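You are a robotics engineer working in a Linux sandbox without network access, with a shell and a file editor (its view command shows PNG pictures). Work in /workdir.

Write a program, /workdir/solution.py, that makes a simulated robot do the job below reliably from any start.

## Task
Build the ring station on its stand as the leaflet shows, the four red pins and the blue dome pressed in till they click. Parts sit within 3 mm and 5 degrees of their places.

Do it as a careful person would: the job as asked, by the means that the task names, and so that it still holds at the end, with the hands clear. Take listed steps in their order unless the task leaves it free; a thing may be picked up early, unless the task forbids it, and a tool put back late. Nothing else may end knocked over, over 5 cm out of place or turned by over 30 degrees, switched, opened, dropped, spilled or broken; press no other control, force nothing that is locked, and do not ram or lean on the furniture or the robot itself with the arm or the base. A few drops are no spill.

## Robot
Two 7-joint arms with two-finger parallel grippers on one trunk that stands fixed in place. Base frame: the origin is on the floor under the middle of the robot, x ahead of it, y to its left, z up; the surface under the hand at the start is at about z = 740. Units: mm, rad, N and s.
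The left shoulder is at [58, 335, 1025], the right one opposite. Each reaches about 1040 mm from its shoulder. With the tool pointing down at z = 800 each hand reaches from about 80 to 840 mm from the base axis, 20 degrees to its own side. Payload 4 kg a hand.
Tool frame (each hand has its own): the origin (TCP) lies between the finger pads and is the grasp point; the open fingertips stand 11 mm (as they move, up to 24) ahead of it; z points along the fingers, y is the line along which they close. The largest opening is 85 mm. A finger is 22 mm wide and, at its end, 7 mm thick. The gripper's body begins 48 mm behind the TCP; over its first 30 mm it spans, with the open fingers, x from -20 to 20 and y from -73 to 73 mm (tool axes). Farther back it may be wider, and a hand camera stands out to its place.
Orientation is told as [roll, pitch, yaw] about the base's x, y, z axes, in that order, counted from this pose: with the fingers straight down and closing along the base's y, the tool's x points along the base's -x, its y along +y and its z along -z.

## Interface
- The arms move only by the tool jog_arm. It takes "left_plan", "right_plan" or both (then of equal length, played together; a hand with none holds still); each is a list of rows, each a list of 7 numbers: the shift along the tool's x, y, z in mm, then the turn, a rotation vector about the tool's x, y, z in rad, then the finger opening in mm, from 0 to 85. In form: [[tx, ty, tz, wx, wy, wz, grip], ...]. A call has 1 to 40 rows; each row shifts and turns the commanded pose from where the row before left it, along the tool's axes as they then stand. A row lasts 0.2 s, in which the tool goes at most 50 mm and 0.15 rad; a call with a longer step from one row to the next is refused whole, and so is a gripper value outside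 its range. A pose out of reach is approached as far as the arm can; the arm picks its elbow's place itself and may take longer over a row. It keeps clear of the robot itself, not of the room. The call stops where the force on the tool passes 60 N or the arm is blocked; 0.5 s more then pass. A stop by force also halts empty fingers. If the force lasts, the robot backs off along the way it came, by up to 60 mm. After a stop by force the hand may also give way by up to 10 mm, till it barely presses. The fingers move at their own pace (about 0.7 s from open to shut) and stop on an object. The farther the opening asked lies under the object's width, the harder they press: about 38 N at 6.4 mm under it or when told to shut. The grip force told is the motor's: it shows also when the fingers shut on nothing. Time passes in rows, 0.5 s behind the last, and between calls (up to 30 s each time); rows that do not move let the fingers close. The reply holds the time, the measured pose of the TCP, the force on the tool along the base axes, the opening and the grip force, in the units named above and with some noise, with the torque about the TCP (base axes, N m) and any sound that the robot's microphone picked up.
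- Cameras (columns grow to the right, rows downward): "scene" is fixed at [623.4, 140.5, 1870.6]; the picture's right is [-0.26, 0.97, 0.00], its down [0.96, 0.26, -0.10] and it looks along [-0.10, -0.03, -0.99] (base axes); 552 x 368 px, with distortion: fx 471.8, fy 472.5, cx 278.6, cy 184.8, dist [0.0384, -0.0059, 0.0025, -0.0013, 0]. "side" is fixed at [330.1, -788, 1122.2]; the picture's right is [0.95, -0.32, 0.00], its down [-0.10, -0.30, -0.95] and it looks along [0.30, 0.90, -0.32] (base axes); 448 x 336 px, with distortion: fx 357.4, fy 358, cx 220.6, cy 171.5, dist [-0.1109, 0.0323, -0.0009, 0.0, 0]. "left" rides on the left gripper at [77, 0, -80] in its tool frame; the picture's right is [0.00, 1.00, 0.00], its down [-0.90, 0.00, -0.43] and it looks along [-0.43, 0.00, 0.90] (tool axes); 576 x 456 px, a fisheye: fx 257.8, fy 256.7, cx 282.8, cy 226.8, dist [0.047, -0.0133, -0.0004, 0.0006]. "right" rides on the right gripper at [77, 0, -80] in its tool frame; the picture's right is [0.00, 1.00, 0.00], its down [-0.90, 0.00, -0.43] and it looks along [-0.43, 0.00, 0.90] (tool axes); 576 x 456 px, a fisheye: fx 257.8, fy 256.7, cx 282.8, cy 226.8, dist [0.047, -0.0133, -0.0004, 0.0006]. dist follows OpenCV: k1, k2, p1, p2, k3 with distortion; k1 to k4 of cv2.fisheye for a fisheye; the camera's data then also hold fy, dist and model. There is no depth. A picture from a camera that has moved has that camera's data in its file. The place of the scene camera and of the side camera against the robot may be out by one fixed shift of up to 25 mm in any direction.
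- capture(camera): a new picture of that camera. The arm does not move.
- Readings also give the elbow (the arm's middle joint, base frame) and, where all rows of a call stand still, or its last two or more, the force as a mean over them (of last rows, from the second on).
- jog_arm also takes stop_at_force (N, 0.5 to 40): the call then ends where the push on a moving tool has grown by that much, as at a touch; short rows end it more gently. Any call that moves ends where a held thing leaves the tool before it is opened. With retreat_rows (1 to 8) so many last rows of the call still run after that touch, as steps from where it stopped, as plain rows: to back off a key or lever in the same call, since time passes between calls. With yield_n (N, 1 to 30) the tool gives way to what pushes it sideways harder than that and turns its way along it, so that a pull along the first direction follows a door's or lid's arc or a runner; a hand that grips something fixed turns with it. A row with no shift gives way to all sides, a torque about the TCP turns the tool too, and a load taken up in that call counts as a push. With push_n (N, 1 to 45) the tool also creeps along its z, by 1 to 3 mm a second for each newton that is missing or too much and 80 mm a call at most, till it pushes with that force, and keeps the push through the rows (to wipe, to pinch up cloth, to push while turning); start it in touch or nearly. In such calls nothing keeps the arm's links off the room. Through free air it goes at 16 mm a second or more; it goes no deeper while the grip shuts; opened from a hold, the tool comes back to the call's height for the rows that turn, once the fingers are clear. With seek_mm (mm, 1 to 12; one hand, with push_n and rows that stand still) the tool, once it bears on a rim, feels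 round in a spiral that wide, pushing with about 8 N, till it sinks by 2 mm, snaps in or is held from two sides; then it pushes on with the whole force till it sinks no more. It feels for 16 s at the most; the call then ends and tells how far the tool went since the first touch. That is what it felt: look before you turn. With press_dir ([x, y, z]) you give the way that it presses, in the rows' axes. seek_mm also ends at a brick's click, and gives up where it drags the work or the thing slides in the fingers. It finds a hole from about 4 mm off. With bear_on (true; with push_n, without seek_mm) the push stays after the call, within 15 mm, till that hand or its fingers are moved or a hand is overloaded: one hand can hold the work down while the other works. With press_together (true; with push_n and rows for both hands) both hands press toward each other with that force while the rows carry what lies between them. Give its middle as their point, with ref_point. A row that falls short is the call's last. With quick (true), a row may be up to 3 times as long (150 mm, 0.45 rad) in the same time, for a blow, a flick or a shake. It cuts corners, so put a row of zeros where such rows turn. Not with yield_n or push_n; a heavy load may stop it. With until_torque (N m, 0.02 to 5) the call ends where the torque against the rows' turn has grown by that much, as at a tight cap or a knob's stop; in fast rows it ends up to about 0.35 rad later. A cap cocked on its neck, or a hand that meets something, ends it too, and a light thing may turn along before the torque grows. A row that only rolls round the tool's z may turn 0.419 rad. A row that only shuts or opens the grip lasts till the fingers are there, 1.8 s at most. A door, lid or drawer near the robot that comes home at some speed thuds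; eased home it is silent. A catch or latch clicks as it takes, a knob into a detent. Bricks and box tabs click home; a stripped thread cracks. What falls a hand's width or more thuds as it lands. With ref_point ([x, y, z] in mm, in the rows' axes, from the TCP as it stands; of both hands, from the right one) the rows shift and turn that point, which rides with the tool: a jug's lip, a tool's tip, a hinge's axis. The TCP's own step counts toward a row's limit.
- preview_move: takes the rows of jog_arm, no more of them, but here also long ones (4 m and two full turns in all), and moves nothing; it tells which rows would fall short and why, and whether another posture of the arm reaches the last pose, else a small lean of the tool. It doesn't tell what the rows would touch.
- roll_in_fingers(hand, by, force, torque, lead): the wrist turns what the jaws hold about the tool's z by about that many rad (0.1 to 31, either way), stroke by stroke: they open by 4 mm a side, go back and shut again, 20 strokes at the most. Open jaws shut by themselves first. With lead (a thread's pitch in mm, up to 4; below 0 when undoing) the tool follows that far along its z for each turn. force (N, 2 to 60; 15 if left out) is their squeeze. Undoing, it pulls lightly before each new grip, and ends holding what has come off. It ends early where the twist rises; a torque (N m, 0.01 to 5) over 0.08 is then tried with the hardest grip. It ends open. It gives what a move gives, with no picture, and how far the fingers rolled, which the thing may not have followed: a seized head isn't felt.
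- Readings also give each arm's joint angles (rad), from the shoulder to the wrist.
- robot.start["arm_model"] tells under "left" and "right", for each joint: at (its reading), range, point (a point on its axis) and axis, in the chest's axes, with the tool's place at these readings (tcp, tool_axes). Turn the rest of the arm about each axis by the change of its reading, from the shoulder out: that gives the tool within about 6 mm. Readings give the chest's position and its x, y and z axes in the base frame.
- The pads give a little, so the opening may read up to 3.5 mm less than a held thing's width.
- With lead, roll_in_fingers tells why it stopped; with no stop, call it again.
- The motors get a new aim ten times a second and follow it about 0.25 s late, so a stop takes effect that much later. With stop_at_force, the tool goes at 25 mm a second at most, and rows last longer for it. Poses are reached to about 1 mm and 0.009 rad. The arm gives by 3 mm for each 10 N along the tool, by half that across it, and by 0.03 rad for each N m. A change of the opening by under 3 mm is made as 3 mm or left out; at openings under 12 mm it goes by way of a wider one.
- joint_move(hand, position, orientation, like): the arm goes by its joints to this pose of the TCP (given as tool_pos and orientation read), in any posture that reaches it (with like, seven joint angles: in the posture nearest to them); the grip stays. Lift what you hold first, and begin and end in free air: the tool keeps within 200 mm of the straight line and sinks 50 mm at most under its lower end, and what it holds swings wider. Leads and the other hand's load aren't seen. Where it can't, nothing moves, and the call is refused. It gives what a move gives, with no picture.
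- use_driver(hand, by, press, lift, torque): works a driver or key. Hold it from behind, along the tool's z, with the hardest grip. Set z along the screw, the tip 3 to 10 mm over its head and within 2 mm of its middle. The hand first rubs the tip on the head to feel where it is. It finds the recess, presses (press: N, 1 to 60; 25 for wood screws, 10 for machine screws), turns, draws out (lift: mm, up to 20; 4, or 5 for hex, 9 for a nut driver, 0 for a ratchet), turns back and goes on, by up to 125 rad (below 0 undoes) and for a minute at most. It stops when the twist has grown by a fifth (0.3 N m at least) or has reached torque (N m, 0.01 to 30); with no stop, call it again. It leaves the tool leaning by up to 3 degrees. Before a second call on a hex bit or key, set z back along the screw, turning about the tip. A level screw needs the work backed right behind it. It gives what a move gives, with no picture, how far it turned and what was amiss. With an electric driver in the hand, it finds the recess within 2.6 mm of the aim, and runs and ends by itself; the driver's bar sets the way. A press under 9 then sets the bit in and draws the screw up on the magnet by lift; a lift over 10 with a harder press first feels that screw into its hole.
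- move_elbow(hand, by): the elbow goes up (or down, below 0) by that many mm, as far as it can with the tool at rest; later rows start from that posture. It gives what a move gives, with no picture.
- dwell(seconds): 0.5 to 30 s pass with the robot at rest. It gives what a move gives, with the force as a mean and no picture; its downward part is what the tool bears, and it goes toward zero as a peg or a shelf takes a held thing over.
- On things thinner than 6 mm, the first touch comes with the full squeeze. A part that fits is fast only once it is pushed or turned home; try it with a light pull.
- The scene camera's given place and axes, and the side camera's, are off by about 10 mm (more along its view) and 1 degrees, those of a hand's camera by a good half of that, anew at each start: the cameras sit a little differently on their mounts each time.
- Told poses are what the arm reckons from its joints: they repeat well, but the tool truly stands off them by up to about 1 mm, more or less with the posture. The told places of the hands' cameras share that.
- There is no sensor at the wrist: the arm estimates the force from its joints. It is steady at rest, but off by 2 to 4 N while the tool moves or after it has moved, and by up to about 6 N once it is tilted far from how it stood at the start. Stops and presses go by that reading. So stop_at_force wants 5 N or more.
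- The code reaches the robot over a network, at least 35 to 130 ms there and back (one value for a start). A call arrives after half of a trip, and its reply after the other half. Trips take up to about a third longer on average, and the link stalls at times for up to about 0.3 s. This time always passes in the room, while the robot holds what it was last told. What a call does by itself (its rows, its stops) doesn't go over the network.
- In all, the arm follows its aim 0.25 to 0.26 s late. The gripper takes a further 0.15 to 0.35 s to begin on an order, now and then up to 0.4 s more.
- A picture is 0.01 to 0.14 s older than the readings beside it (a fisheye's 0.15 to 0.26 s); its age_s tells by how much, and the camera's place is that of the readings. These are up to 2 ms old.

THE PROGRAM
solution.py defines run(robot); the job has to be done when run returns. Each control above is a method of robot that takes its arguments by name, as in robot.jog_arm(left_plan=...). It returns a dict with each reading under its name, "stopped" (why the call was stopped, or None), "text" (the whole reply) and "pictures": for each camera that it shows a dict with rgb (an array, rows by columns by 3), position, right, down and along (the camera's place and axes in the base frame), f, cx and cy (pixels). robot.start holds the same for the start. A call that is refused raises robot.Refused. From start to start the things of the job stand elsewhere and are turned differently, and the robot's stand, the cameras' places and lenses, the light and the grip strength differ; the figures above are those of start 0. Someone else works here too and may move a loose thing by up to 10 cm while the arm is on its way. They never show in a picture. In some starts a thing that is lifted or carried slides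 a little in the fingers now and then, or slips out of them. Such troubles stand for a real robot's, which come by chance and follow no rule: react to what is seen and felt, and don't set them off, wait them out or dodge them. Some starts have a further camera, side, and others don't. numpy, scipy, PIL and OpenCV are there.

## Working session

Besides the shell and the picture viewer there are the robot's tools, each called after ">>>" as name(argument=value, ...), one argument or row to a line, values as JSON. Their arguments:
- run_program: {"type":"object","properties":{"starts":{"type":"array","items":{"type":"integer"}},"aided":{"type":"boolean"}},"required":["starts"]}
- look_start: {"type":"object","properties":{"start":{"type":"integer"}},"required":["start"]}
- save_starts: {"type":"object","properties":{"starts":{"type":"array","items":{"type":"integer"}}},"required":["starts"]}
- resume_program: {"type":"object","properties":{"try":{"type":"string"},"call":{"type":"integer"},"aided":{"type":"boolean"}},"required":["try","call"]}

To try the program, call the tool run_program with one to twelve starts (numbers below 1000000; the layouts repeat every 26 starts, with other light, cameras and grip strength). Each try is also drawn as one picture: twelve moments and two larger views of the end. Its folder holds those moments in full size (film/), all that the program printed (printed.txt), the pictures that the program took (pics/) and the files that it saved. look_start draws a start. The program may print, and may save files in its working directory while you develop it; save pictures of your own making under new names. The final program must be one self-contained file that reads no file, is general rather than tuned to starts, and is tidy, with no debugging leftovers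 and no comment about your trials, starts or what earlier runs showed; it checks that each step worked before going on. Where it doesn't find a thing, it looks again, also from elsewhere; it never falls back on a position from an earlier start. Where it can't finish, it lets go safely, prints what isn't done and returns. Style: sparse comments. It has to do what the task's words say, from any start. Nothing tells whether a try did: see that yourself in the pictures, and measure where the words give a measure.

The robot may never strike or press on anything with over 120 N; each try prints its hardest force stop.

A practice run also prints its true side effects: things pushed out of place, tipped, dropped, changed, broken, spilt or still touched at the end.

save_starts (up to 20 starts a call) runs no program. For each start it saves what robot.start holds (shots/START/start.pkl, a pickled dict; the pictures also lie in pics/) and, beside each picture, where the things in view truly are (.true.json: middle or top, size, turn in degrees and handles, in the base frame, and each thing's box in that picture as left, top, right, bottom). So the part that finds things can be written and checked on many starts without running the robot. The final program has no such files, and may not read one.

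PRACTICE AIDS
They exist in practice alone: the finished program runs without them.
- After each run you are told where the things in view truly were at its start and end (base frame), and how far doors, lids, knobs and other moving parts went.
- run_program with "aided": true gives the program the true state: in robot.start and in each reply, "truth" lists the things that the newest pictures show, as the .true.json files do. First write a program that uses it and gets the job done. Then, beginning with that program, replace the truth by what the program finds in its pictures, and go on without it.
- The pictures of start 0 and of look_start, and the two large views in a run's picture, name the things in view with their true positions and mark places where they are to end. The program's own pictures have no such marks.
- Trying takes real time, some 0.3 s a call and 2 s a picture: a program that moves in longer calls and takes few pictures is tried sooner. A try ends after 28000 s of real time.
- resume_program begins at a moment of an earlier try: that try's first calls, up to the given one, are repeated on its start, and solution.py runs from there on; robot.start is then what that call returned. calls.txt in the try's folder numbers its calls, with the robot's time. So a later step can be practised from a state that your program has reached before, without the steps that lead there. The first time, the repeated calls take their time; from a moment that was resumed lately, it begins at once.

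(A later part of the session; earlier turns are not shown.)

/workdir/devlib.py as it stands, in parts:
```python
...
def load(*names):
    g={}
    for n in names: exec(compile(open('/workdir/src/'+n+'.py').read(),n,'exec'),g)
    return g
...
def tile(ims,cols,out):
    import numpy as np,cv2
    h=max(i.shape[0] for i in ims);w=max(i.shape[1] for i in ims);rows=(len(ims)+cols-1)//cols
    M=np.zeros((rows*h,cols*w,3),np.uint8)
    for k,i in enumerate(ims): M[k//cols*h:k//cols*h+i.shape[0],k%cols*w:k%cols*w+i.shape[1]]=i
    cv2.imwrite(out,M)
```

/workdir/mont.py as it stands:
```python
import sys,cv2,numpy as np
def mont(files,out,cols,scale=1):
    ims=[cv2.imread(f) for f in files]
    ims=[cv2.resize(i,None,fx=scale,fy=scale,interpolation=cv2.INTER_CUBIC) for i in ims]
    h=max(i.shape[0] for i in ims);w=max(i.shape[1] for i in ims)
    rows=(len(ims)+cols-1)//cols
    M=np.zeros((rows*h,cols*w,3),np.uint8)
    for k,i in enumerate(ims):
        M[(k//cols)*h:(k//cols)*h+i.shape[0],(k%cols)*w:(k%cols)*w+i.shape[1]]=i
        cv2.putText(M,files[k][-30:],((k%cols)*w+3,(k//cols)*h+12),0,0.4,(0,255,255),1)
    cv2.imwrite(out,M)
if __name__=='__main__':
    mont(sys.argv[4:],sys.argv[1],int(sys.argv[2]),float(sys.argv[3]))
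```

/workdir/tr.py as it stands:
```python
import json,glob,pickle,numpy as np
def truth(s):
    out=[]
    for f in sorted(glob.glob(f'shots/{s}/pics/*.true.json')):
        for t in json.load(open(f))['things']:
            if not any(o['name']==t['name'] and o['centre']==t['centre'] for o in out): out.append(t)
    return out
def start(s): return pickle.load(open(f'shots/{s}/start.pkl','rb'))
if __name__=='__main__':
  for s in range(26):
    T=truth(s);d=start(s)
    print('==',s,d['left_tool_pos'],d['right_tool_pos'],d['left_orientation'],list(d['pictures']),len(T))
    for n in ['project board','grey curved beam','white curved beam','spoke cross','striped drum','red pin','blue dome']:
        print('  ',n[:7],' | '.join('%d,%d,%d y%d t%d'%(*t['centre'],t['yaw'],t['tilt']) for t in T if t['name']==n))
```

>>> run_program(
  starts=[1,7,5,24],
  aided=true,
)

```text
start 1: the program ran to its end; ended at 174 s after 85 calls; force stops 0; side effects: none; picture: runs/009_start1/film.png
truly, at the start (base frame, mm): grey curved beam middle [499.0, 20.0, 753.0], turned 179.0 degrees; white curved beam middle [508.0, -260.0, 754.0], turned 164.0 degrees; grey curved beam middle [508.0, 124.0, 751.0], turned 73.0 degrees; white curved beam middle [485.0, -120.0, 747.0], turned -110.0 degrees; grey curved beam middle [682.0, 348.0, 755.0], turned 87.0 degrees; white curved beam middle [763.0, -521.0, 747.0], turned -176.0 degrees; grey curved beam middle [756.0, 185.0, 755.0], turned -179.0 degrees; white curved beam middle [889.0, -345.0, 747.0], turned 88.0 degrees; spoke cross middle [805.0, 337.0, 756.0], turned -111.0 degrees; striped drum middle [630.0, 158.0, 762.0], turned -120.0 degrees; red pin middle [640.0, -366.0, 756.0], turned -53.0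 degrees; red pin middle [536.0, -354.0, 756.0], turned -17.0 degrees; red pin middle [578.0, -386.0, 756.0], turned -17.0 degrees; red pin middle [586.0, -464.0, 753.0], turned -57.0 degrees; blue dome middle [645.0, -320.0, 760.0], turned -76.0 degrees; ring stand middle [673.0, -50.0, 788.0], turned -90.0 degrees
truly, at the end (base frame, mm): grey curved beam middle [499.0, 20.0, 753.0], turned 179.0 degrees; white curved beam middle [508.0, -260.0, 754.0], turned 164.0 degrees; grey curved beam middle [508.0, 124.0, 751.0], turned 73.0 degrees; white curved beam middle [485.0, -120.0, 747.0], turned -110.0 degrees; grey curved beam middle [682.0, 348.0, 755.0], turned 87.0 degrees; white curved beam middle [763.0, -521.0, 747.0], turned -176.0 degrees; grey curved beam middle [756.0, 185.0, 755.0], turned -179.0 degrees; white curved beam middle [889.0, -345.0, 747.0], turned 88.0 degrees; spoke cross middle [805.0, 337.0, 756.0], turned -111.0 degrees; striped drum middle [600.0, 202.0, 762.0], turned -124.0 degrees; red pin middle [640.0, -366.0, 756.0], turned -53.0 degrees; red pin middle [536.0, -354.0, 756.0], turned -17.0 degrees; red pin middle [578.0, -386.0, 756.0], turned -17.0 degrees; red pin middle [586.0, -464.0, 753.0], turned -57.0 degrees; blue dome middle [645.0, -320.0, 760.0], turned -76.0 degrees
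travel right [-0. -0. -0.  0.  0. -0. -0.] [0. 0. 0.]
travel left [ 0.2  0.   0.5  0.  -0.5  0.1  0.3] [0. 0. 0.]
travel left [ 0.1  0.   0.2  0.  -0.2  0.   0.1] [0. 0. 0.]
travel left [-0.1  0.  -0.2 -0.   0.2  0.  -0.1] [0. 0. 0.]
travel left [-0.2  0.1 -0.5 -0.   0.5  0.1 -0.3] [0. 0. 0.]
calib left [-6.081  1.797 -8.852 -0.01   0.008 -0.03 ] [670.9 -50.4 768.9] 0.4
travel left [ 0.1 -0.   0.1  0.  -0.1 -0.   0.1] [0. 0. 0.]
travel left [ 0.1  0.   0.1  0.  -0.2  0.   0.1] [0. 0. 0.]
travel left [ 0.2  0.   0.2 -0.  -0.1  0.   0.1] [0. 0. 0.]
travel left [ 0.1 -0.   0.1 -0.  -0.   0.   0. ] [0. 0. 0.]
travel left [-0.1  0.  -0.1 -0.   0.   0.  -0. ] [0. 0. 0.]
travel left [-0.1  0.  -0.3 -0.   0.3  0.  -0.1] [0. 0. 0.]
travel left [ 0.1  0.   0.3  0.  -0.3  0.   0.1] [0. 0. 0.]
travel left [-0.2  0.  -0.4 -0.   0.5  0.  -0.4] [0. 0. 0.]
travel left [ 0.2  0.   0.3  0.  -0.3  0.   0.3] [0. 0. 0.]
travel left [ 0.2 -0.   0.3  0.  -0.   0.   0. ] [0. 0. 0.]
travel right [-0.2  0.1 -0.7 -0.   0.6  0.1 -0.2] [0. 0. 0.]
travel right [-0.2  0.  -0.4 -0.   0.4  0.  -0.2] [0. 0. 0.]
travel right [ 0.  0.  0. -0. -0.  0. -0.] [0. 0. 0.]
travel right [ 0.1  0.   0.4  0.  -0.3  0.   0.1] [0. 0. 0.]
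calib right [-6.639 -0.73   5.295  0.009  0.02   0.003] [673.4 -50.  762.3] 0.5
travel right [-0.1  0.  -0.1 -0.   0.1  0.  -0.1] [0. 0. 0.]
travel right [-0.   0.  -0.1  0.   0.1 -0.  -0. ] [0. 0. 0.]
travel right [-0. -0. -0.  0.  0. -0. -0.] [0. 0. 0.]
travel right [-0.2  0.  -0.2 -0.   0.  -0.  -0. ] [0. 0. 0.]
travel right [-0.2  0.  -0.3 -0.   0.2  0.  -0.2] [0. 0. 0.]
travel right [ 0.1  0.   0.1 -0.  -0.1  0.   0.1] [0. 0. 0.]
travel right [-0.3  0.1 -0.5 -0.   0.7  0.1 -0.6] [0. 0. 0.]
travel right [ 0.1  0.   0.1  0.  -0.1 -0.   0.1] [0. 0. 0.]
travel right [-0.3  0.1 -0.5 -0.   0.7  0.1 -0.6] [0. 0. 0.]
travel right [-0.2  0.  -0.3  0.   0.  -0.  -0. ] [0. 0. 0.]
79.86169028282166 t: 174.4

start 7: the program ran to its end; ended at 176 s after 94 calls; force stops 0; side effects: none; picture: runs/009_start7/film.png
truly, at the start (base frame, mm): grey curved beam middle [493.0, 241.0, 755.0], turned 9.0 degrees; white curved beam middle [539.0, -95.0, 756.0], turned -87.0 degrees; grey curved beam middle [704.0, 305.0, 755.0], turned -149.0 degrees; white curved beam middle [603.0, -90.0, 756.0], turned -92.0 degrees; grey curved beam middle [607.0, 468.0, 755.0], turned 102.0 degrees; white curved beam middle [711.0, -91.0, 756.0], turned -63.0 degrees; grey curved beam middle [429.0, 142.0, 751.0], turned 152.0 degrees; white curved beam middle [628.0, -337.0, 754.0], turned 42.0 degrees; spoke cross middle [730.0, 465.0, 756.0], turned 5.0 degrees; striped drum middle [469.0, 438.0, 759.0], turned -179.0 degrees; red pin middle [496.0, -164.0, 756.0], turned 114.0 degrees; red pin middle [624.0, -197.0, 756.0], turned -155.0 degrees; red pin middle [757.0, -333.0, 747.0], turned -65.0 degrees; blue dome middle [434.0, 23.0, 751.0], turned 67.0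 degrees; project board middle [628.0, 100.0, 762.0], turned -90.0 degrees; ring stand middle [623.0, 100.0, 788.0], turned -90.0 degrees
truly, at the end (base frame, mm): grey curved beam middle [493.0, 241.0, 755.0], turned 9.0 degrees; white curved beam middle [539.0, -95.0, 756.0], turned -87.0 degrees; grey curved beam middle [704.0, 305.0, 755.0], turned -149.0 degrees; white curved beam middle [603.0, -90.0, 756.0], turned -92.0 degrees; grey curved beam middle [607.0, 468.0, 755.0], turned 102.0 degrees; white curved beam middle [711.0, -91.0, 756.0], turned -63.0 degrees; grey curved beam middle [429.0, 142.0, 751.0], turned 152.0 degrees; white curved beam middle [628.0, -337.0, 754.0], turned 42.0 degrees; spoke cross middle [730.0, 465.0, 756.0], turned 5.0 degrees; striped drum middle [469.0, 438.0, 759.0], turned -179.0 degrees; red pin middle [496.0, -164.0, 756.0], turned 114.0 degrees; red pin middle [624.0, -197.0, 756.0], turned -155.0 degrees; red pin middle [757.0, -333.0, 747.0], turned -65.0 degrees; blue dome middle [434.0, 23.0, 751.0], turned 67.0 degrees; pins drawer middle [108.0, -606.0, 787.0], slid to 0.0 (shut 0.0, open 115.0)
truly, parts that move: pins drawer slides from 0 (shut) to 115 (open) mm: 0 at the start, 0 to 0 on the way, 0 at the end
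travel right [ 0.2 -0.   0.2  0.  -0.   0.   0. ] [0. 0. 0.]
travel left [ 0.1  0.   0.2  0.  -0.2  0.   0.1] [0. 0. 0.]
travel left [-0.1  0.  -0.2 -0.   0.2  0.  -0.1] [0. 0. 0.]
travel left [-0.3  0.1 -0.5 -0.   0.5  0.1 -0.4] [0. 0. 0.]
travel left [-0.4  0.2 -0.9 -0.   0.7  0.1 -0.4] [0. 0. 0.]
calib left [ 0.624  0.538 -0.453 -0.007 -0.009 -0.   ] [623.3  98.9 761.3] 1.0
travel left [ 0.3  0.   0.5  0.  -0.5  0.1  0.4] [0. 0. 0.]
travel left [ 0.3  0.   0.5  0.  -0.6  0.1  0.4] [0. 0. 0.]
travel left [ 0.4  0.1  0.7  0.  -0.5  0.1  0.4] [0. 0. 0.]
travel left [ 0.6 -0.   0.7  0.  -0.1 -0.   0.1] [0. 0. 0.]
travel left [ 0.4  0.   0.5  0.  -0.2  0.   0.2] [0. 0. 0.]
travel left [ 0.1  0.   0.1 -0.  -0.1  0.   0.1] [0. 0. 0.]
travel left [ 0.3  0.1  0.7  0.  -0.8  0.1  0.5] [0. 0. 0.]
travel left [-0.4  0.1 -0.6 -0.   0.6  0.1 -0.5] [0. 0. 0.]
travel left [ 0.  0.  0. -0. -0.  0.  0.] [0. 0. 0.]
travel left [-0.2  0.  -0.2 -0.   0.  -0.  -0. ] [0. 0. 0.]
travel right [-0.1  0.  -0.5 -0.   0.4  0.  -0.1] [0. 0. 0.]
travel right [-0.1  0.  -0.2 -0.   0.2  0.  -0.1] [0. 0. 0.]
travel right [ 0.1 -0.   0.1  0.  -0.1  0.   0.1] [0. 0. 0.]
travel right [ 0.1 -0.   0.4  0.  -0.4  0.   0.1] [0. 0. 0.]
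calib right [-1.     0.029  1.172 -0.002 -0.004  0.017] [623.5 100.4 763. ] 0.9
travel right [ 0. -0.  0. -0. -0.  0.  0.] [0. 0. 0.]
travel right [ 0.  -0.   0.1  0.  -0.1  0.   0.1] [0. 0. 0.]
travel right [ 0.1 -0.   0.1  0.  -0.1  0.   0.1] [0. 0. 0.]
travel right [-0. -0. -0. -0.  0.  0. -0.] [0. 0. 0.]
travel right [-0.1  0.  -0.2 -0.   0.1  0.  -0.1] [0. 0. 0.]
travel right [ 0.1 -0.   0.1  0.  -0.1  0.   0.1] [0. 0. 0.]
travel right [-0.3  0.1 -0.5 -0.   0.5  0.1 -0.4] [0. 0. 0.]
travel right [ 0.1 -0.   0.1  0.  -0.1  0.   0.1] [0. 0. 0.]
travel right [-0.4  0.1 -0.5 -0.   0.8  0.1 -0.7] [0. 0. 0.]
travel right [ 0.6 -0.   0.7  0.  -0.1 -0.   0.1] [0. 0. 0.]
88.92461228370667 t: 176.4

start 5: the program ran to its end; ended at 197 s after 95 calls; force stops 0; side effects: none; picture: runs/009_start5/film.png
truly, at the start (base frame, mm): grey curved beam middle [499.0, 257.0, 752.0], turned -34.0 degrees; white curved beam middle [657.0, -273.0, 756.0], turned -87.0 degrees; grey curved beam middle [515.0, -78.0, 751.0], turned 83.0 degrees; white curved beam middle [634.0, -432.0, 753.0], turned -7.0 degrees; grey curved beam middle [497.0, 98.0, 752.0], turned -39.0 degrees; white curved beam middle [541.0, -261.0, 756.0], turned 116.0 degrees; grey curved beam middle [724.0, 137.0, 755.0], turned -179.0 degrees; white curved beam middle [782.0, -228.0, 756.0], turned 93.0 degrees; spoke cross middle [730.0, 372.0, 756.0], turned -99.0 degrees; striped drum middle [645.0, 227.0, 762.0], turned 60.0 degrees; red pin middle [738.0, -423.0, 751.0], turned -148.0 degrees; red pin middle [877.0, -262.0, 747.0], turned -21.0 degrees; red pin middle [810.0, -410.0, 756.0], turned -126.0 degrees; red pin middle [839.0, -355.0, 747.0], turned 4.0 degrees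; blue dome middle [651.0, -160.0, 760.0], turned 46.0 degrees; ring stand middle [673.0, 0.0, 788.0], turned -90.0 degrees
truly, at the end (base frame, mm): grey curved beam middle [499.0, 257.0, 752.0], turned -34.0 degrees; white curved beam middle [657.0, -273.0, 756.0], turned -87.0 degrees; grey curved beam middle [515.0, -78.0, 751.0], turned 83.0 degrees; white curved beam middle [634.0, -432.0, 753.0], turned -7.0 degrees; grey curved beam middle [497.0, 98.0, 752.0], turned -39.0 degrees; white curved beam middle [541.0, -261.0, 756.0], turned 116.0 degrees; grey curved beam middle [724.0, 137.0, 755.0], turned -179.0 degrees; white curved beam middle [782.0, -228.0, 756.0], turned 93.0 degrees; spoke cross middle [730.0, 372.0, 756.0], turned -99.0 degrees; striped drum middle [645.0, 227.0, 762.0], turned 60.0 degrees; red pin middle [738.0, -423.0, 751.0], turned -148.0 degrees; red pin middle [877.0, -262.0, 747.0], turned -21.0 degrees; red pin middle [810.0, -410.0, 756.0], turned -126.0 degrees; red pin middle [839.0, -355.0, 747.0], turned 4.0 degrees; blue dome middle [651.0, -160.0, 760.0], turned 46.0 degrees
travel right [-0.2  0.  -0.2 -0.   0.  -0.  -0. ] [0. 0. 0.]
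travel left [ 0.1  0.   0.4  0.  -0.4  0.   0.1] [0. 0. 0.]
travel left [ 0.1  0.   0.1  0.  -0.1  0.   0.1] [0. 0. 0.]
travel left [-0.1  0.  -0.3 -0.   0.3  0.  -0.2] [0. 0. 0.]
travel left [-0.1  0.  -0.5 -0.   0.5  0.  -0.2] [0. 0. 0.]
calib left [-1.713 -0.261  4.819 -0.007 -0.001 -0.007] [672.7   0.2 761.1] 0.6
travel left [-0. -0. -0.  0.  0. -0. -0.] [0. 0. 0.]
travel left [ 0. -0.  0.  0. -0. -0.  0.] [0. 0. 0.]
travel left [ 0.1 -0.   0.1  0.  -0.1 -0.   0. ] [0. 0. 0.]
travel left [-0.  0. -0.  0.  0. -0. -0.] [0. 0. 0.]
travel left [-0.2  0.  -0.2 -0.   0.1 -0.  -0.1] [0. 0. 0.]
travel left [-0.2  0.  -0.4 -0.   0.4  0.  -0.3] [0. 0. 0.]
travel left [ 0.1  0.   0.3  0.  -0.3  0.   0.2] [0. 0. 0.]
travel left [-0.2  0.  -0.4 -0.   0.5  0.1 -0.4] [0. 0. 0.]
travel left [ 0.1  0.   0.2  0.  -0.3  0.   0.2] [0. 0. 0.]
travel left [ 0.2  0.   0.2 -0.  -0.   0.   0. ] [0. 0. 0.]
travel right [-0.1  0.1 -0.7 -0.   0.6  0.1 -0.2] [0. 0. 0.]
travel right [ 0.1  0.   0.2  0.  -0.2  0.   0.1] [0. 0. 0.]
travel right [ 0.3  0.1  0.6  0.  -0.6  0.1  0.3] [0. 0. 0.]
travel right [ 0.2  0.   0.8  0.  -0.7  0.1  0.2] [0. 0. 0.]
calib right [-2.059  2.975  7.997 -0.005 -0.003 -0.002] [674.4  -0.2 762. ] 0.7
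travel right [-0.2  0.  -0.4 -0.   0.4  0.  -0.3] [0. 0. 0.]
travel right [-0.2  0.  -0.3 -0.   0.4  0.  -0.3] [0. 0. 0.]
travel right [-0.2  0.  -0.4 -0.   0.2  0.  -0.2] [0. 0. 0.]
travel right [-0.5  0.  -0.5 -0.   0.1  0.  -0.1] [0. 0. 0.]
travel right [-0.5  0.1 -0.6 -0.   0.3  0.  -0.3] [0. 0. 0.]
travel right [-0.   0.  -0.1 -0.   0.1  0.  -0.1] [0. 0. 0.]
travel right [-0.3  0.1 -0.6 -0.   0.7  0.1 -0.5] [0. 0. 0.]
travel right [ 0.3  0.   0.5  0.  -0.6  0.1  0.5] [0. 0. 0.]
travel right [-0.1  0.  -0.1  0.   0.2 -0.  -0.1] [0. 0. 0.]
travel right [ 0.3 -0.   0.4  0.  -0.   0.   0.1] [0. 0. 0.]
86.6946473121643 t: 196.5

start 24: the program ran to its end; ended at 189 s after 96 calls; force stops 0; side effects: none; picture: runs/009_start24/film.png
truly, at the start (base frame, mm): grey curved beam middle [539.0, 139.0, 755.0], turned -87.0 degrees; white curved beam middle [447.0, -32.0, 753.0], turned -17.0 degrees; grey curved beam middle [417.0, 184.0, 746.0], turned -130.0 degrees; white curved beam middle [469.0, -260.0, 753.0], turned 91.0 degrees; grey curved beam middle [667.0, 141.0, 755.0], turned -89.0 degrees; white curved beam middle [581.0, -258.0, 756.0], turned 22.0 degrees; grey curved beam middle [737.0, 179.0, 755.0], turned 109.0 degrees; white curved beam middle [814.0, -406.0, 752.0], turned -137.0 degrees; spoke cross middle [736.0, 368.0, 756.0], turned 36.0 degrees; striped drum middle [490.0, 312.0, 762.0], turned 115.0 degrees; red pin middle [621.0, -197.0, 756.0], turned 100.0 degrees; red pin middle [715.0, -461.0, 756.0], turned -118.0 degrees; red pin middle [637.0, -468.0, 752.0], turned -92.0 degrees; red pin middle [757.0, -267.0, 756.0], turned 93.0 degrees; blue dome middle [514.0, -406.0, 760.0], turned 39.0 degrees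; project board middle [628.0, -50.0, 762.0], turned -90.0 degrees
truly, at the end (base frame, mm): grey curved beam middle [539.0, 139.0, 755.0], turned -87.0 degrees; white curved beam middle [447.0, -32.0, 753.0], turned -17.0 degrees; grey curved beam middle [417.0, 184.0, 746.0], turned -130.0 degrees; white curved beam middle [469.0, -260.0, 753.0], turned 91.0 degrees; grey curved beam middle [667.0, 141.0, 755.0], turned -89.0 degrees; white curved beam middle [581.0, -258.0, 756.0], turned 22.0 degrees; grey curved beam middle [737.0, 179.0, 755.0], turned 109.0 degrees; white curved beam middle [814.0, -406.0, 752.0], turned -137.0 degrees; spoke cross middle [736.0, 368.0, 756.0], turned 36.0 degrees; striped drum middle [490.0, 312.0, 762.0], turned 115.0 degrees; red pin middle [621.0, -197.0, 756.0], turned 100.0 degrees; red pin middle [715.0, -461.0, 756.0], turned -118.0 degrees; red pin middle [637.0, -468.0, 752.0], turned -92.0 degrees; red pin middle [757.0, -267.0, 756.0], turned 93.0 degrees; blue dome middle [514.0, -406.0, 760.0], turned 39.0 degrees
travel right [-0.3  0.  -0.3 -0.   0.   0.  -0.1] [0. 0. 0.]
travel left [ 0.1  0.   0.5  0.  -0.5  0.   0.2] [0. 0. 0.]
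travel left [ 0.1 -0.   0.2  0.  -0.2  0.   0.1] [0. 0. 0.]
travel left [-0.1  0.  -0.2 -0.   0.2  0.  -0.1] [0. 0. 0.]
travel left [-0.1  0.  -0.5 -0.   0.4  0.  -0.2] [0. 0. 0.]
calib left [ 2.665 -2.146 -3.153 -0.007  0.004 -0.007] [621.9 -50.2 761.1] 0.5
travel left [ 0.  -0.   0.   0.  -0.1  0.   0. ] [0. 0. 0.]
travel left [ 0.1 -0.   0.1  0.  -0.1  0.   0.1] [0. 0. 0.]
travel left [ 0.2 -0.   0.2  0.  -0.1  0.   0.1] [0. 0. 0.]
travel left [ 0.1 -0.   0.1  0.   0.  -0.  -0. ] [0. 0. 0.]
travel left [-0.1  0.  -0.2 -0.   0.1  0.  -0.1] [0. 0. 0.]
travel left [-0.2  0.  -0.3 -0.   0.3  0.  -0.2] [0. 0. 0.]
travel left [ 0.2  0.   0.3  0.  -0.3  0.   0.2] [0. 0. 0.]
travel left [-0.3  0.  -0.4 -0.   0.4  0.  -0.3] [0. 0. 0.]
travel left [ 0.2  0.   0.3  0.  -0.3  0.   0.3] [0. 0. 0.]
travel left [ 0.2 -0.   0.3  0.  -0.  -0.   0. ] [0. 0. 0.]
travel right [-0.3  0.2 -0.9 -0.   0.8  0.2 -0.4] [0. 0. 0.]
travel right [ 0.2  0.   0.3  0.  -0.3  0.   0.2] [0. 0. 0.]
travel right [ 0.4  0.1  0.7  0.  -0.7  0.1  0.5] [0. 0. 0.]
travel right [ 0.4  0.1  1.   0.  -0.8  0.2  0.4] [0. 0. 0.]
calib right [ 2.652  1.299  0.92   0.001  0.    -0.008] [624.1 -49.6 762.4] 1.0
travel right [-0.2  0.  -0.4 -0.   0.5  0.  -0.3] [0. 0. 0.]
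travel right [-0.2  0.  -0.4 -0.   0.4  0.  -0.3] [0. 0. 0.]
travel right [-0.3  0.  -0.4 -0.   0.3  0.  -0.3] [0. 0. 0.]
travel right [-0.6  0.  -0.6 -0.   0.1 -0.  -0.1] [0. 0. 0.]
travel right [-0.5  0.1 -0.6 -0.   0.3  0.  -0.3] [0. 0. 0.]
travel right [-0.1  0.  -0.2 -0.   0.2  0.  -0.2] [0. 0. 0.]
travel right [-0.4  0.2 -0.8 -0.   0.9  0.2 -0.7] [0. 0. 0.]
travel right [ 0.5  0.1  0.7  0.  -0.6  0.1  0.6] [0. 0. 0.]
travel right [-0.4  0.1 -0.6 -0.   0.6  0.1 -0.5] [0. 0. 0.]
travel right [-0.3  0.  -0.4 -0.   0.1  0.  -0.1] [0. 0. 0.]
86.03799486160278 t: 189.4
```

View /workdir/runs/009_start7/film.png

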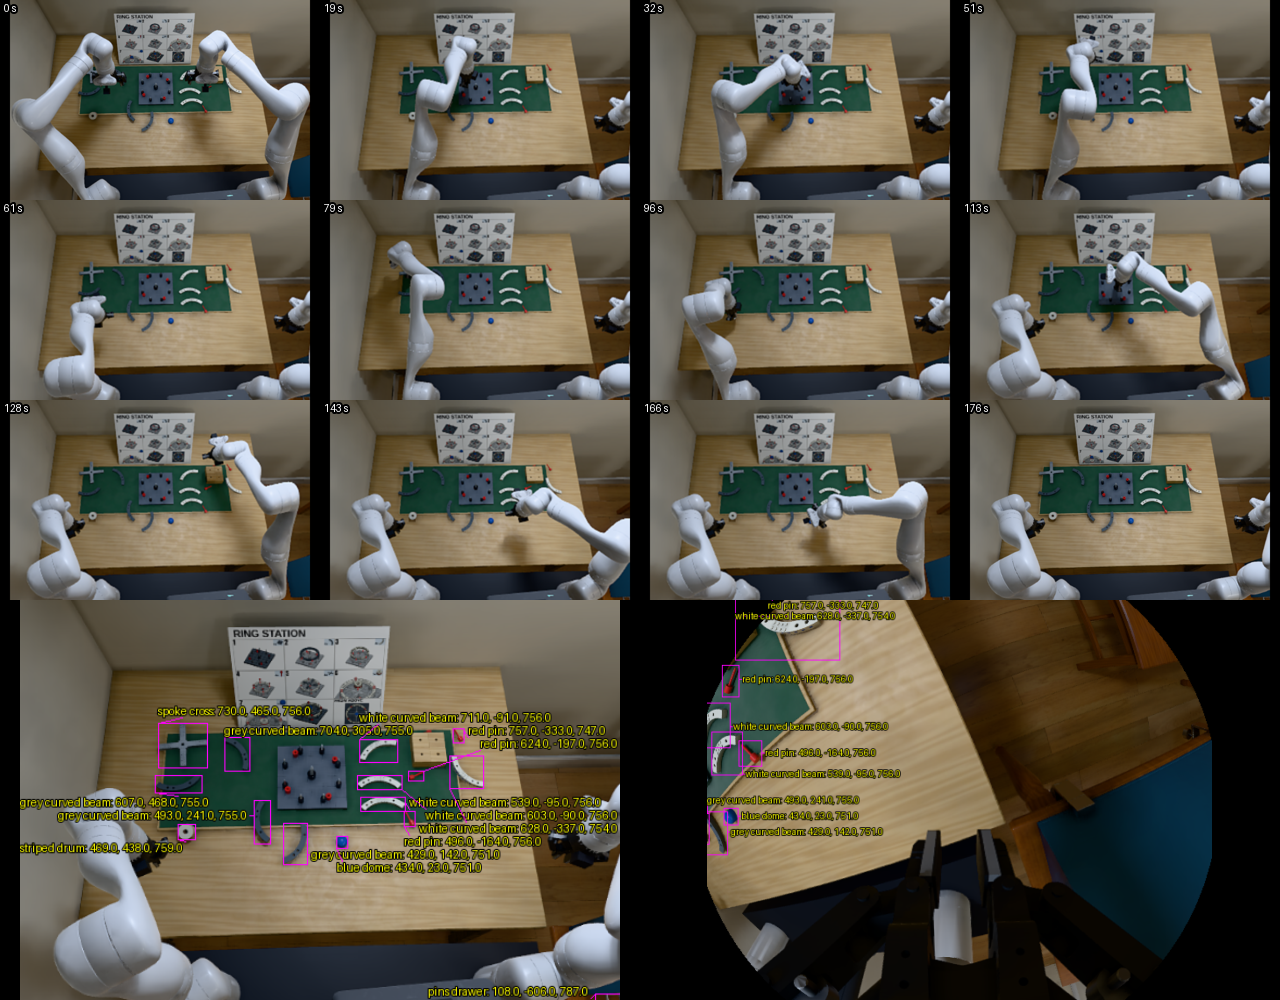

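>>> look_start(
  start=7,
)

```text
t: 0.0
left_tool_pos: [536.8, 307.0, 1012.1]
left_orientation: [-0.002, -0.001, 0.0]
left_contact_force: [0.0, 0.0, 0.0]
left_ft_torque: [0.0, 0.0, 0.0]
left_opening: 85.1
left_gripper_force: 0.1
left_joint angles: [-0.579, 0.698, -1.183, 1.395, 0.641, 1.464, 2.562]
left_elbow: [277.0, 483.0, 1351.0]
right_tool_pos: [534.3, -100.7, 1021.0]
right_orientation: [0.002, -0.002, -0.002]
right_contact_force: [0.0, 0.0, 0.0]
right_ft_torque: [0.0, 0.0, 0.0]
right_opening: 85.1
right_gripper_force: 0.1
right_joint angles: [0.143, 0.607, -0.579, 1.192, 0.321, 1.429, 2.457]
right_elbow: [295.8, -303.0, 1371.9]
chest position: [-0.0, -0.1, 1024.8]
chest axes: [[1.0, 0.0, 0.0], [0.0, 1.0, 0.0], [0.0, 0.0, 1.0]]
pictures: runs/010_start7/pics/000_scene.png, runs/010_start7/pics/000_right.png, runs/010_start7/pics/000_left.png, runs/010_start7/pics/000_side.png
```

```bash
cd /workdir; python - <<'EOF'
from tr import *
import collections
for s in range(26):
    T=truth(s);c=collections.Counter(t['name'] for t in T)
    odd=[t for t in T if t['name'] not in ('grey curved beam','white curved beam','spoke cross','striped drum','red pin','blue dome','project board','ring stand')]
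    print(s,c['grey curved beam'],c['white curved beam'],c['red pin'],c['spoke cross'],c['striped drum'],c['blue dome'],odd)
import pickle
d=pickle.load(open('runs/009_start7/data.pkl','rb'))
print([t for t in d['things'] if 'drawer' in t['name']])
EOF
```

```text
0 4 4 4 1 1 1 []
1 4 4 4 1 1 1 []
2 4 4 4 1 1 1 []
3 4 4 4 1 1 1 []
4 4 4 4 1 1 1 []
5 4 4 4 1 1 1 []
6 4 4 4 1 1 1 []
7 4 4 3 1 1 1 []
8 4 4 4 1 1 1 []
9 4 4 4 1 1 1 []
10 4 4 4 1 1 1 []
11 4 4 4 1 1 1 []
12 4 4 4 1 1 1 []
13 4 4 4 1 1 1 []
14 4 4 4 1 1 1 []
15 4 4 4 1 1 1 []
16 4 4 4 1 1 1 []
17 4 4 4 1 1 1 []
18 4 4 4 1 1 1 []
19 4 4 4 1 1 1 []
20 4 4 4 1 1 1 [{'name': 'pins drawer', 'centre': [158.0, -606.0, 787.0], 'handles': [[65.0, -606.0, 790.0]], 'moves': 'slides', 'axis': [-1.0, 0.0, 0.0], 'now': 0.0, 'shut_open': [0.0, 115.0]}]
21 4 4 3 1 1 1 []
22 4 4 4 1 1 1 []
23 4 4 4 1 1 1 []
24 4 4 4 1 1 1 []
25 4 4 4 1 1 1 []
[{'name': 'pins drawer', 'centre': [108.0, -606.0, 787.0], 'handles': [[15.0, -606.0, 790.0]], 'moves': 'slides', 'axis': [-1.0, 0.0, 0.0], 'now': 0.0, 'shut_open': [0.0, 115.0]}]
```

```bash
cd /workdir; grep -l drawer shots/*/pics/*.true.json; python - <<'EOF'
import pickle
d=pickle.load(open('runs/009_start7/data.pkl','rb'))
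for i,x in enumerate(d['data']):
    tr=x['truth'];tr=tr['things'] if isinstance(tr,dict) else tr
    print(i,x['tag'],x['side'],[t for t in tr if 'drawer' in t['name']])
EOF
ls runs/009_start7/pics | tail -30 | tr '\n' ' '; python mont.py v/m.png 3 1 shots/20/pics/000_s*.png shots/20/pics/000_right.png shots/7/pics/000_s*.png shots/21/pics/000_s*.png
```

```text
shots/20/pics/000_left.true.json
shots/20/pics/000_right.true.json
shots/20/pics/000_scene.true.json
shots/20/pics/000_side.true.json
0 calib left []
1 calib left []
2 calib left []
3 calib left []
4 survey left []
5 survey left [{'name': 'pins drawer', 'centre': [108.0, -606.0, 787.0], 'handles': [[15.0, -606.0, 790.0]], 'moves': 'slides', 'axis': [-1.0, 0.0, 0.0], 'now': 0.0, 'shut_open': [0.0, 115.0]}]
6 survey left [{'name': 'pins drawer', 'centre': [108.0, -606.0, 787.0], 'handles': [[15.0, -606.0, 790.0]], 'moves': 'slides', 'axis': [-1.0, 0.0, 0.0], 'now': 0.0, 'shut_open': [0.0, 115.0]}]
7 survey left [{'name': 'pins drawer', 'centre': [108.0, -606.0, 787.0], 'handles': [[15.0, -606.0, 790.0]], 'moves': 'slides', 'axis': [-1.0, 0.0, 0.0], 'now': 0.0, 'shut_open': [0.0, 115.0]}]
8 survey left []
9 close spoke cross left [{'name': 'pins drawer', 'centre': [108.0, -606.0, 787.0], 'handles': [[15.0, -606.0, 790.0]], 'moves': 'slides', 'axis': [-1.0, 0.0, 0.0], 'now': 0.0, 'shut_open': [0.0, 115.0]}]
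10 close spoke cross left [{'name': 'pins drawer', 'centre': [108.0, -606.0, 787.0], 'handles': [[15.0, -606.0, 790.0]], 'moves': 'slides', 'axis': [-1.0, 0.0, 0.0], 'now': 0.0, 'shut_open': [0.0, 115.0]}]
11 close striped drum left [{'name': 'pins drawer', 'centre': [108.0, -606.0, 787.0], 'handles': [[15.0, -606.0, 790.0]], 'moves': 'slides', 'axis': [-1.0, 0.0, 0.0], 'now': 0.0, 'shut_open': [0.0, 115.0]}]
12 close striped drum left [{'name': 'pins drawer', 'centre': [108.0, -606.0, 787.0], 'handles': [[15.0, -606.0, 790.0]], 'moves': 'slides', 'axis': [-1.0, 0.0, 0.0], 'now': 0.0, 'shut_open': [0.0, 115.0]}]
13 calib right []
14 calib right []
15 calib right []
16 calib right []
17 survey right []
18 survey right []
19 survey right []
20 survey right [{'name': 'pins drawer', 'centre': [108.0, -606.0, 787.0], 'handles': [[15.0, -606.0, 790.0]], 'moves': 'slides', 'axis': [-1.0, 0.0, 0.0], 'now': 0.0, 'shut_open': [0.0, 115.0]}]
21 survey right []
22 close red pin right []
23 close red pin right []
24 close blue dome right []
25 close blue dome right []
059_left.json 059_left.png 063_left.json 063_left.png 068_right.json 068_right.png 072_right.json 072_right.png 076_right.json 076_right.png 079_right.json 079_right.png 083_right.json 083_right.png 086_right.json 086_right.png 090_right.json 090_right.png 093_right.json 093_right.png 097_right.json 097_right.png 100_right.json 100_right.png 104_right.json 104_right.png 107_right.json 107_right.png 114_right.json 114_right.png 
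```

View /workdir/v/m.png

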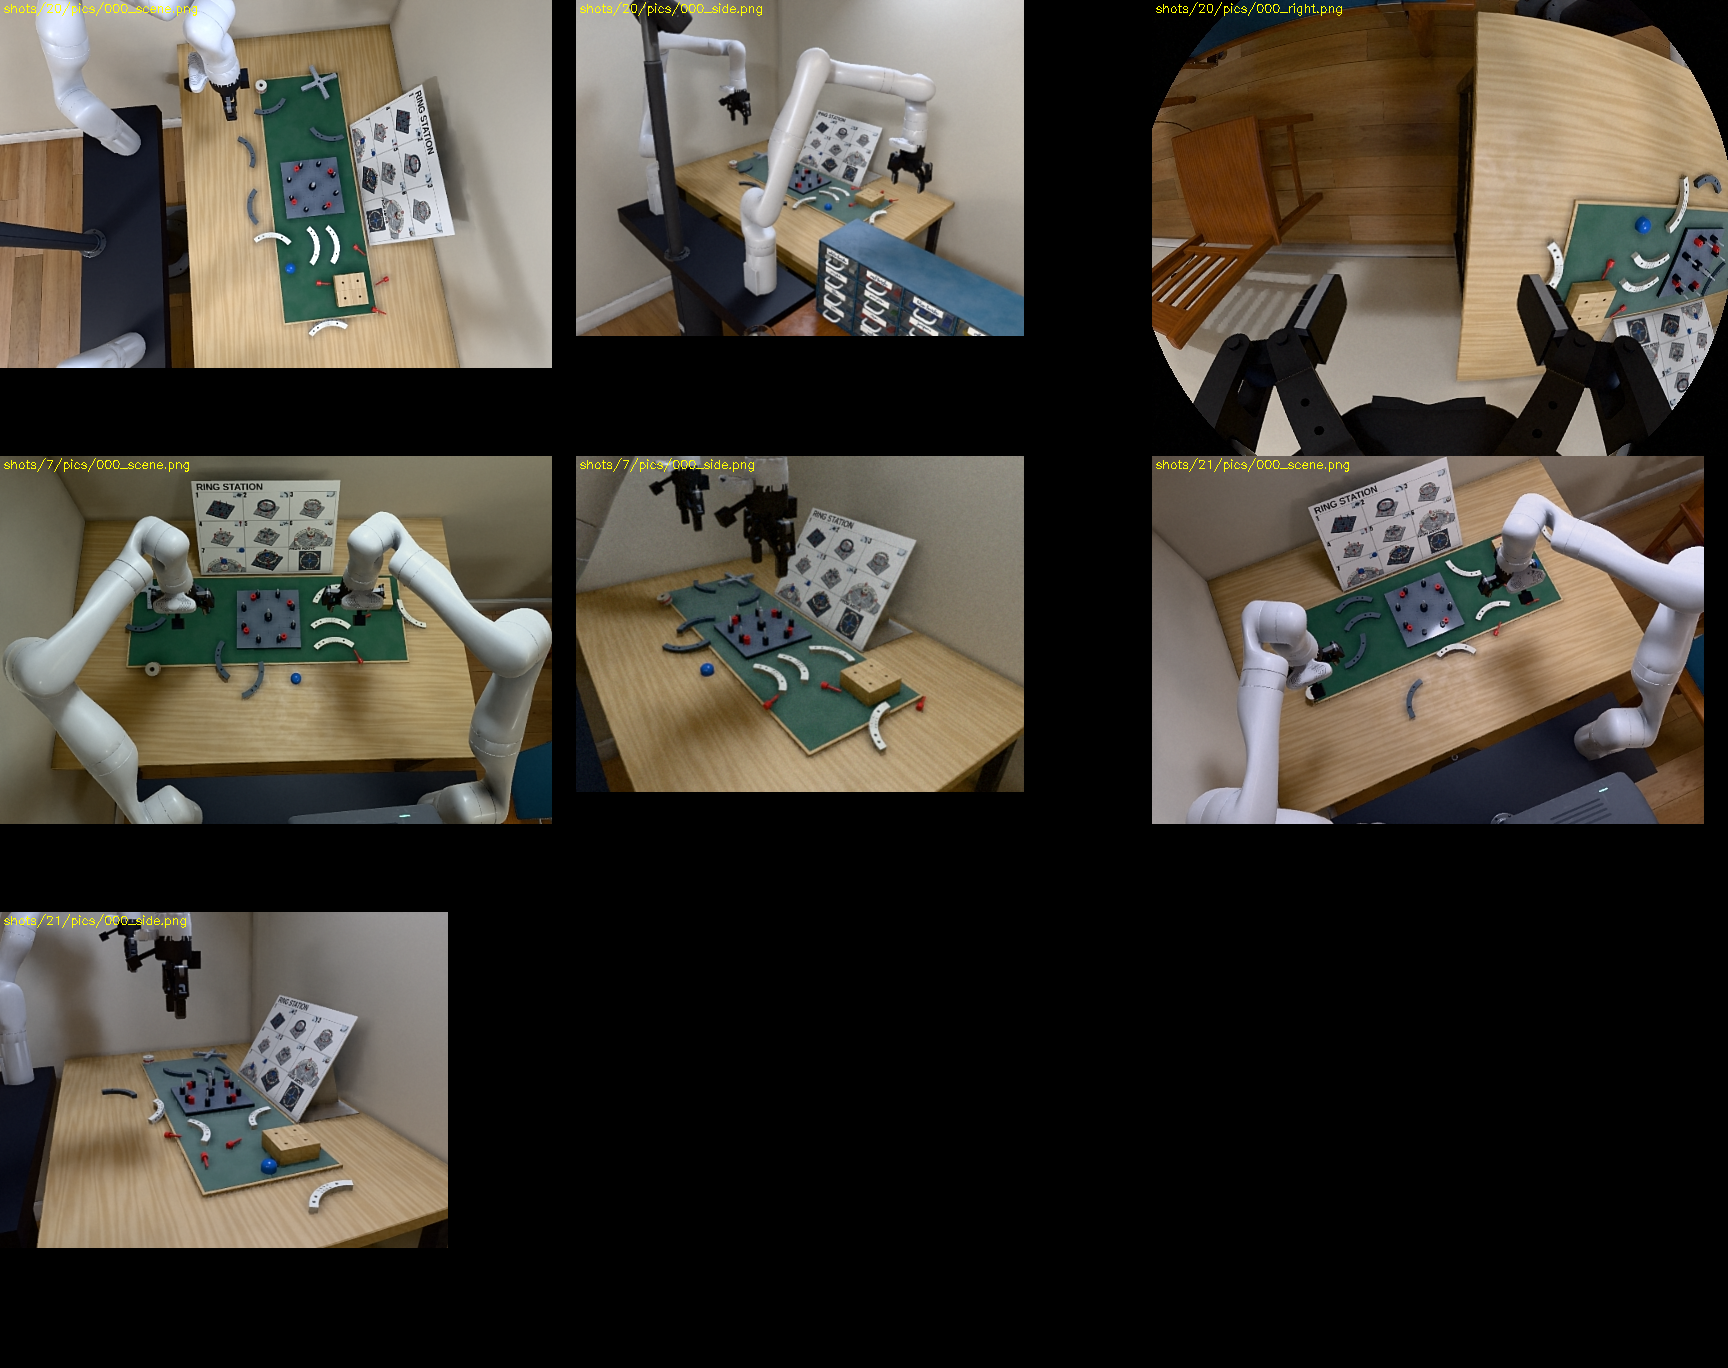

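```bash
cd /workdir; python - <<'EOF'
import cv2,pickle
from devlib import tile
def crop(f,x,y,w,h,s): return cv2.resize(cv2.imread(f)[y:y+h,x:x+w],None,fx=s,fy=s,interpolation=cv2.INTER_CUBIC)
tile([crop('shots/21/pics/000_side.png',230,150,140,100,5),crop('shots/7/pics/000_side.png',240,140,140,100,5),crop('shots/20/pics/000_side.png',230,210,175,125,4),crop('shots/21/pics/000_scene.png',250,20,175,125,4)],2,'v/m.png')
d=pickle.load(open('runs/009_start7/data.pkl','rb'))
tile([d['data'][i]['pic']['rgb'][...,::-1] for i in (4,5,17,18,19,20)],3,'v/m2.png')
EOF
```

```text
(no output)
```

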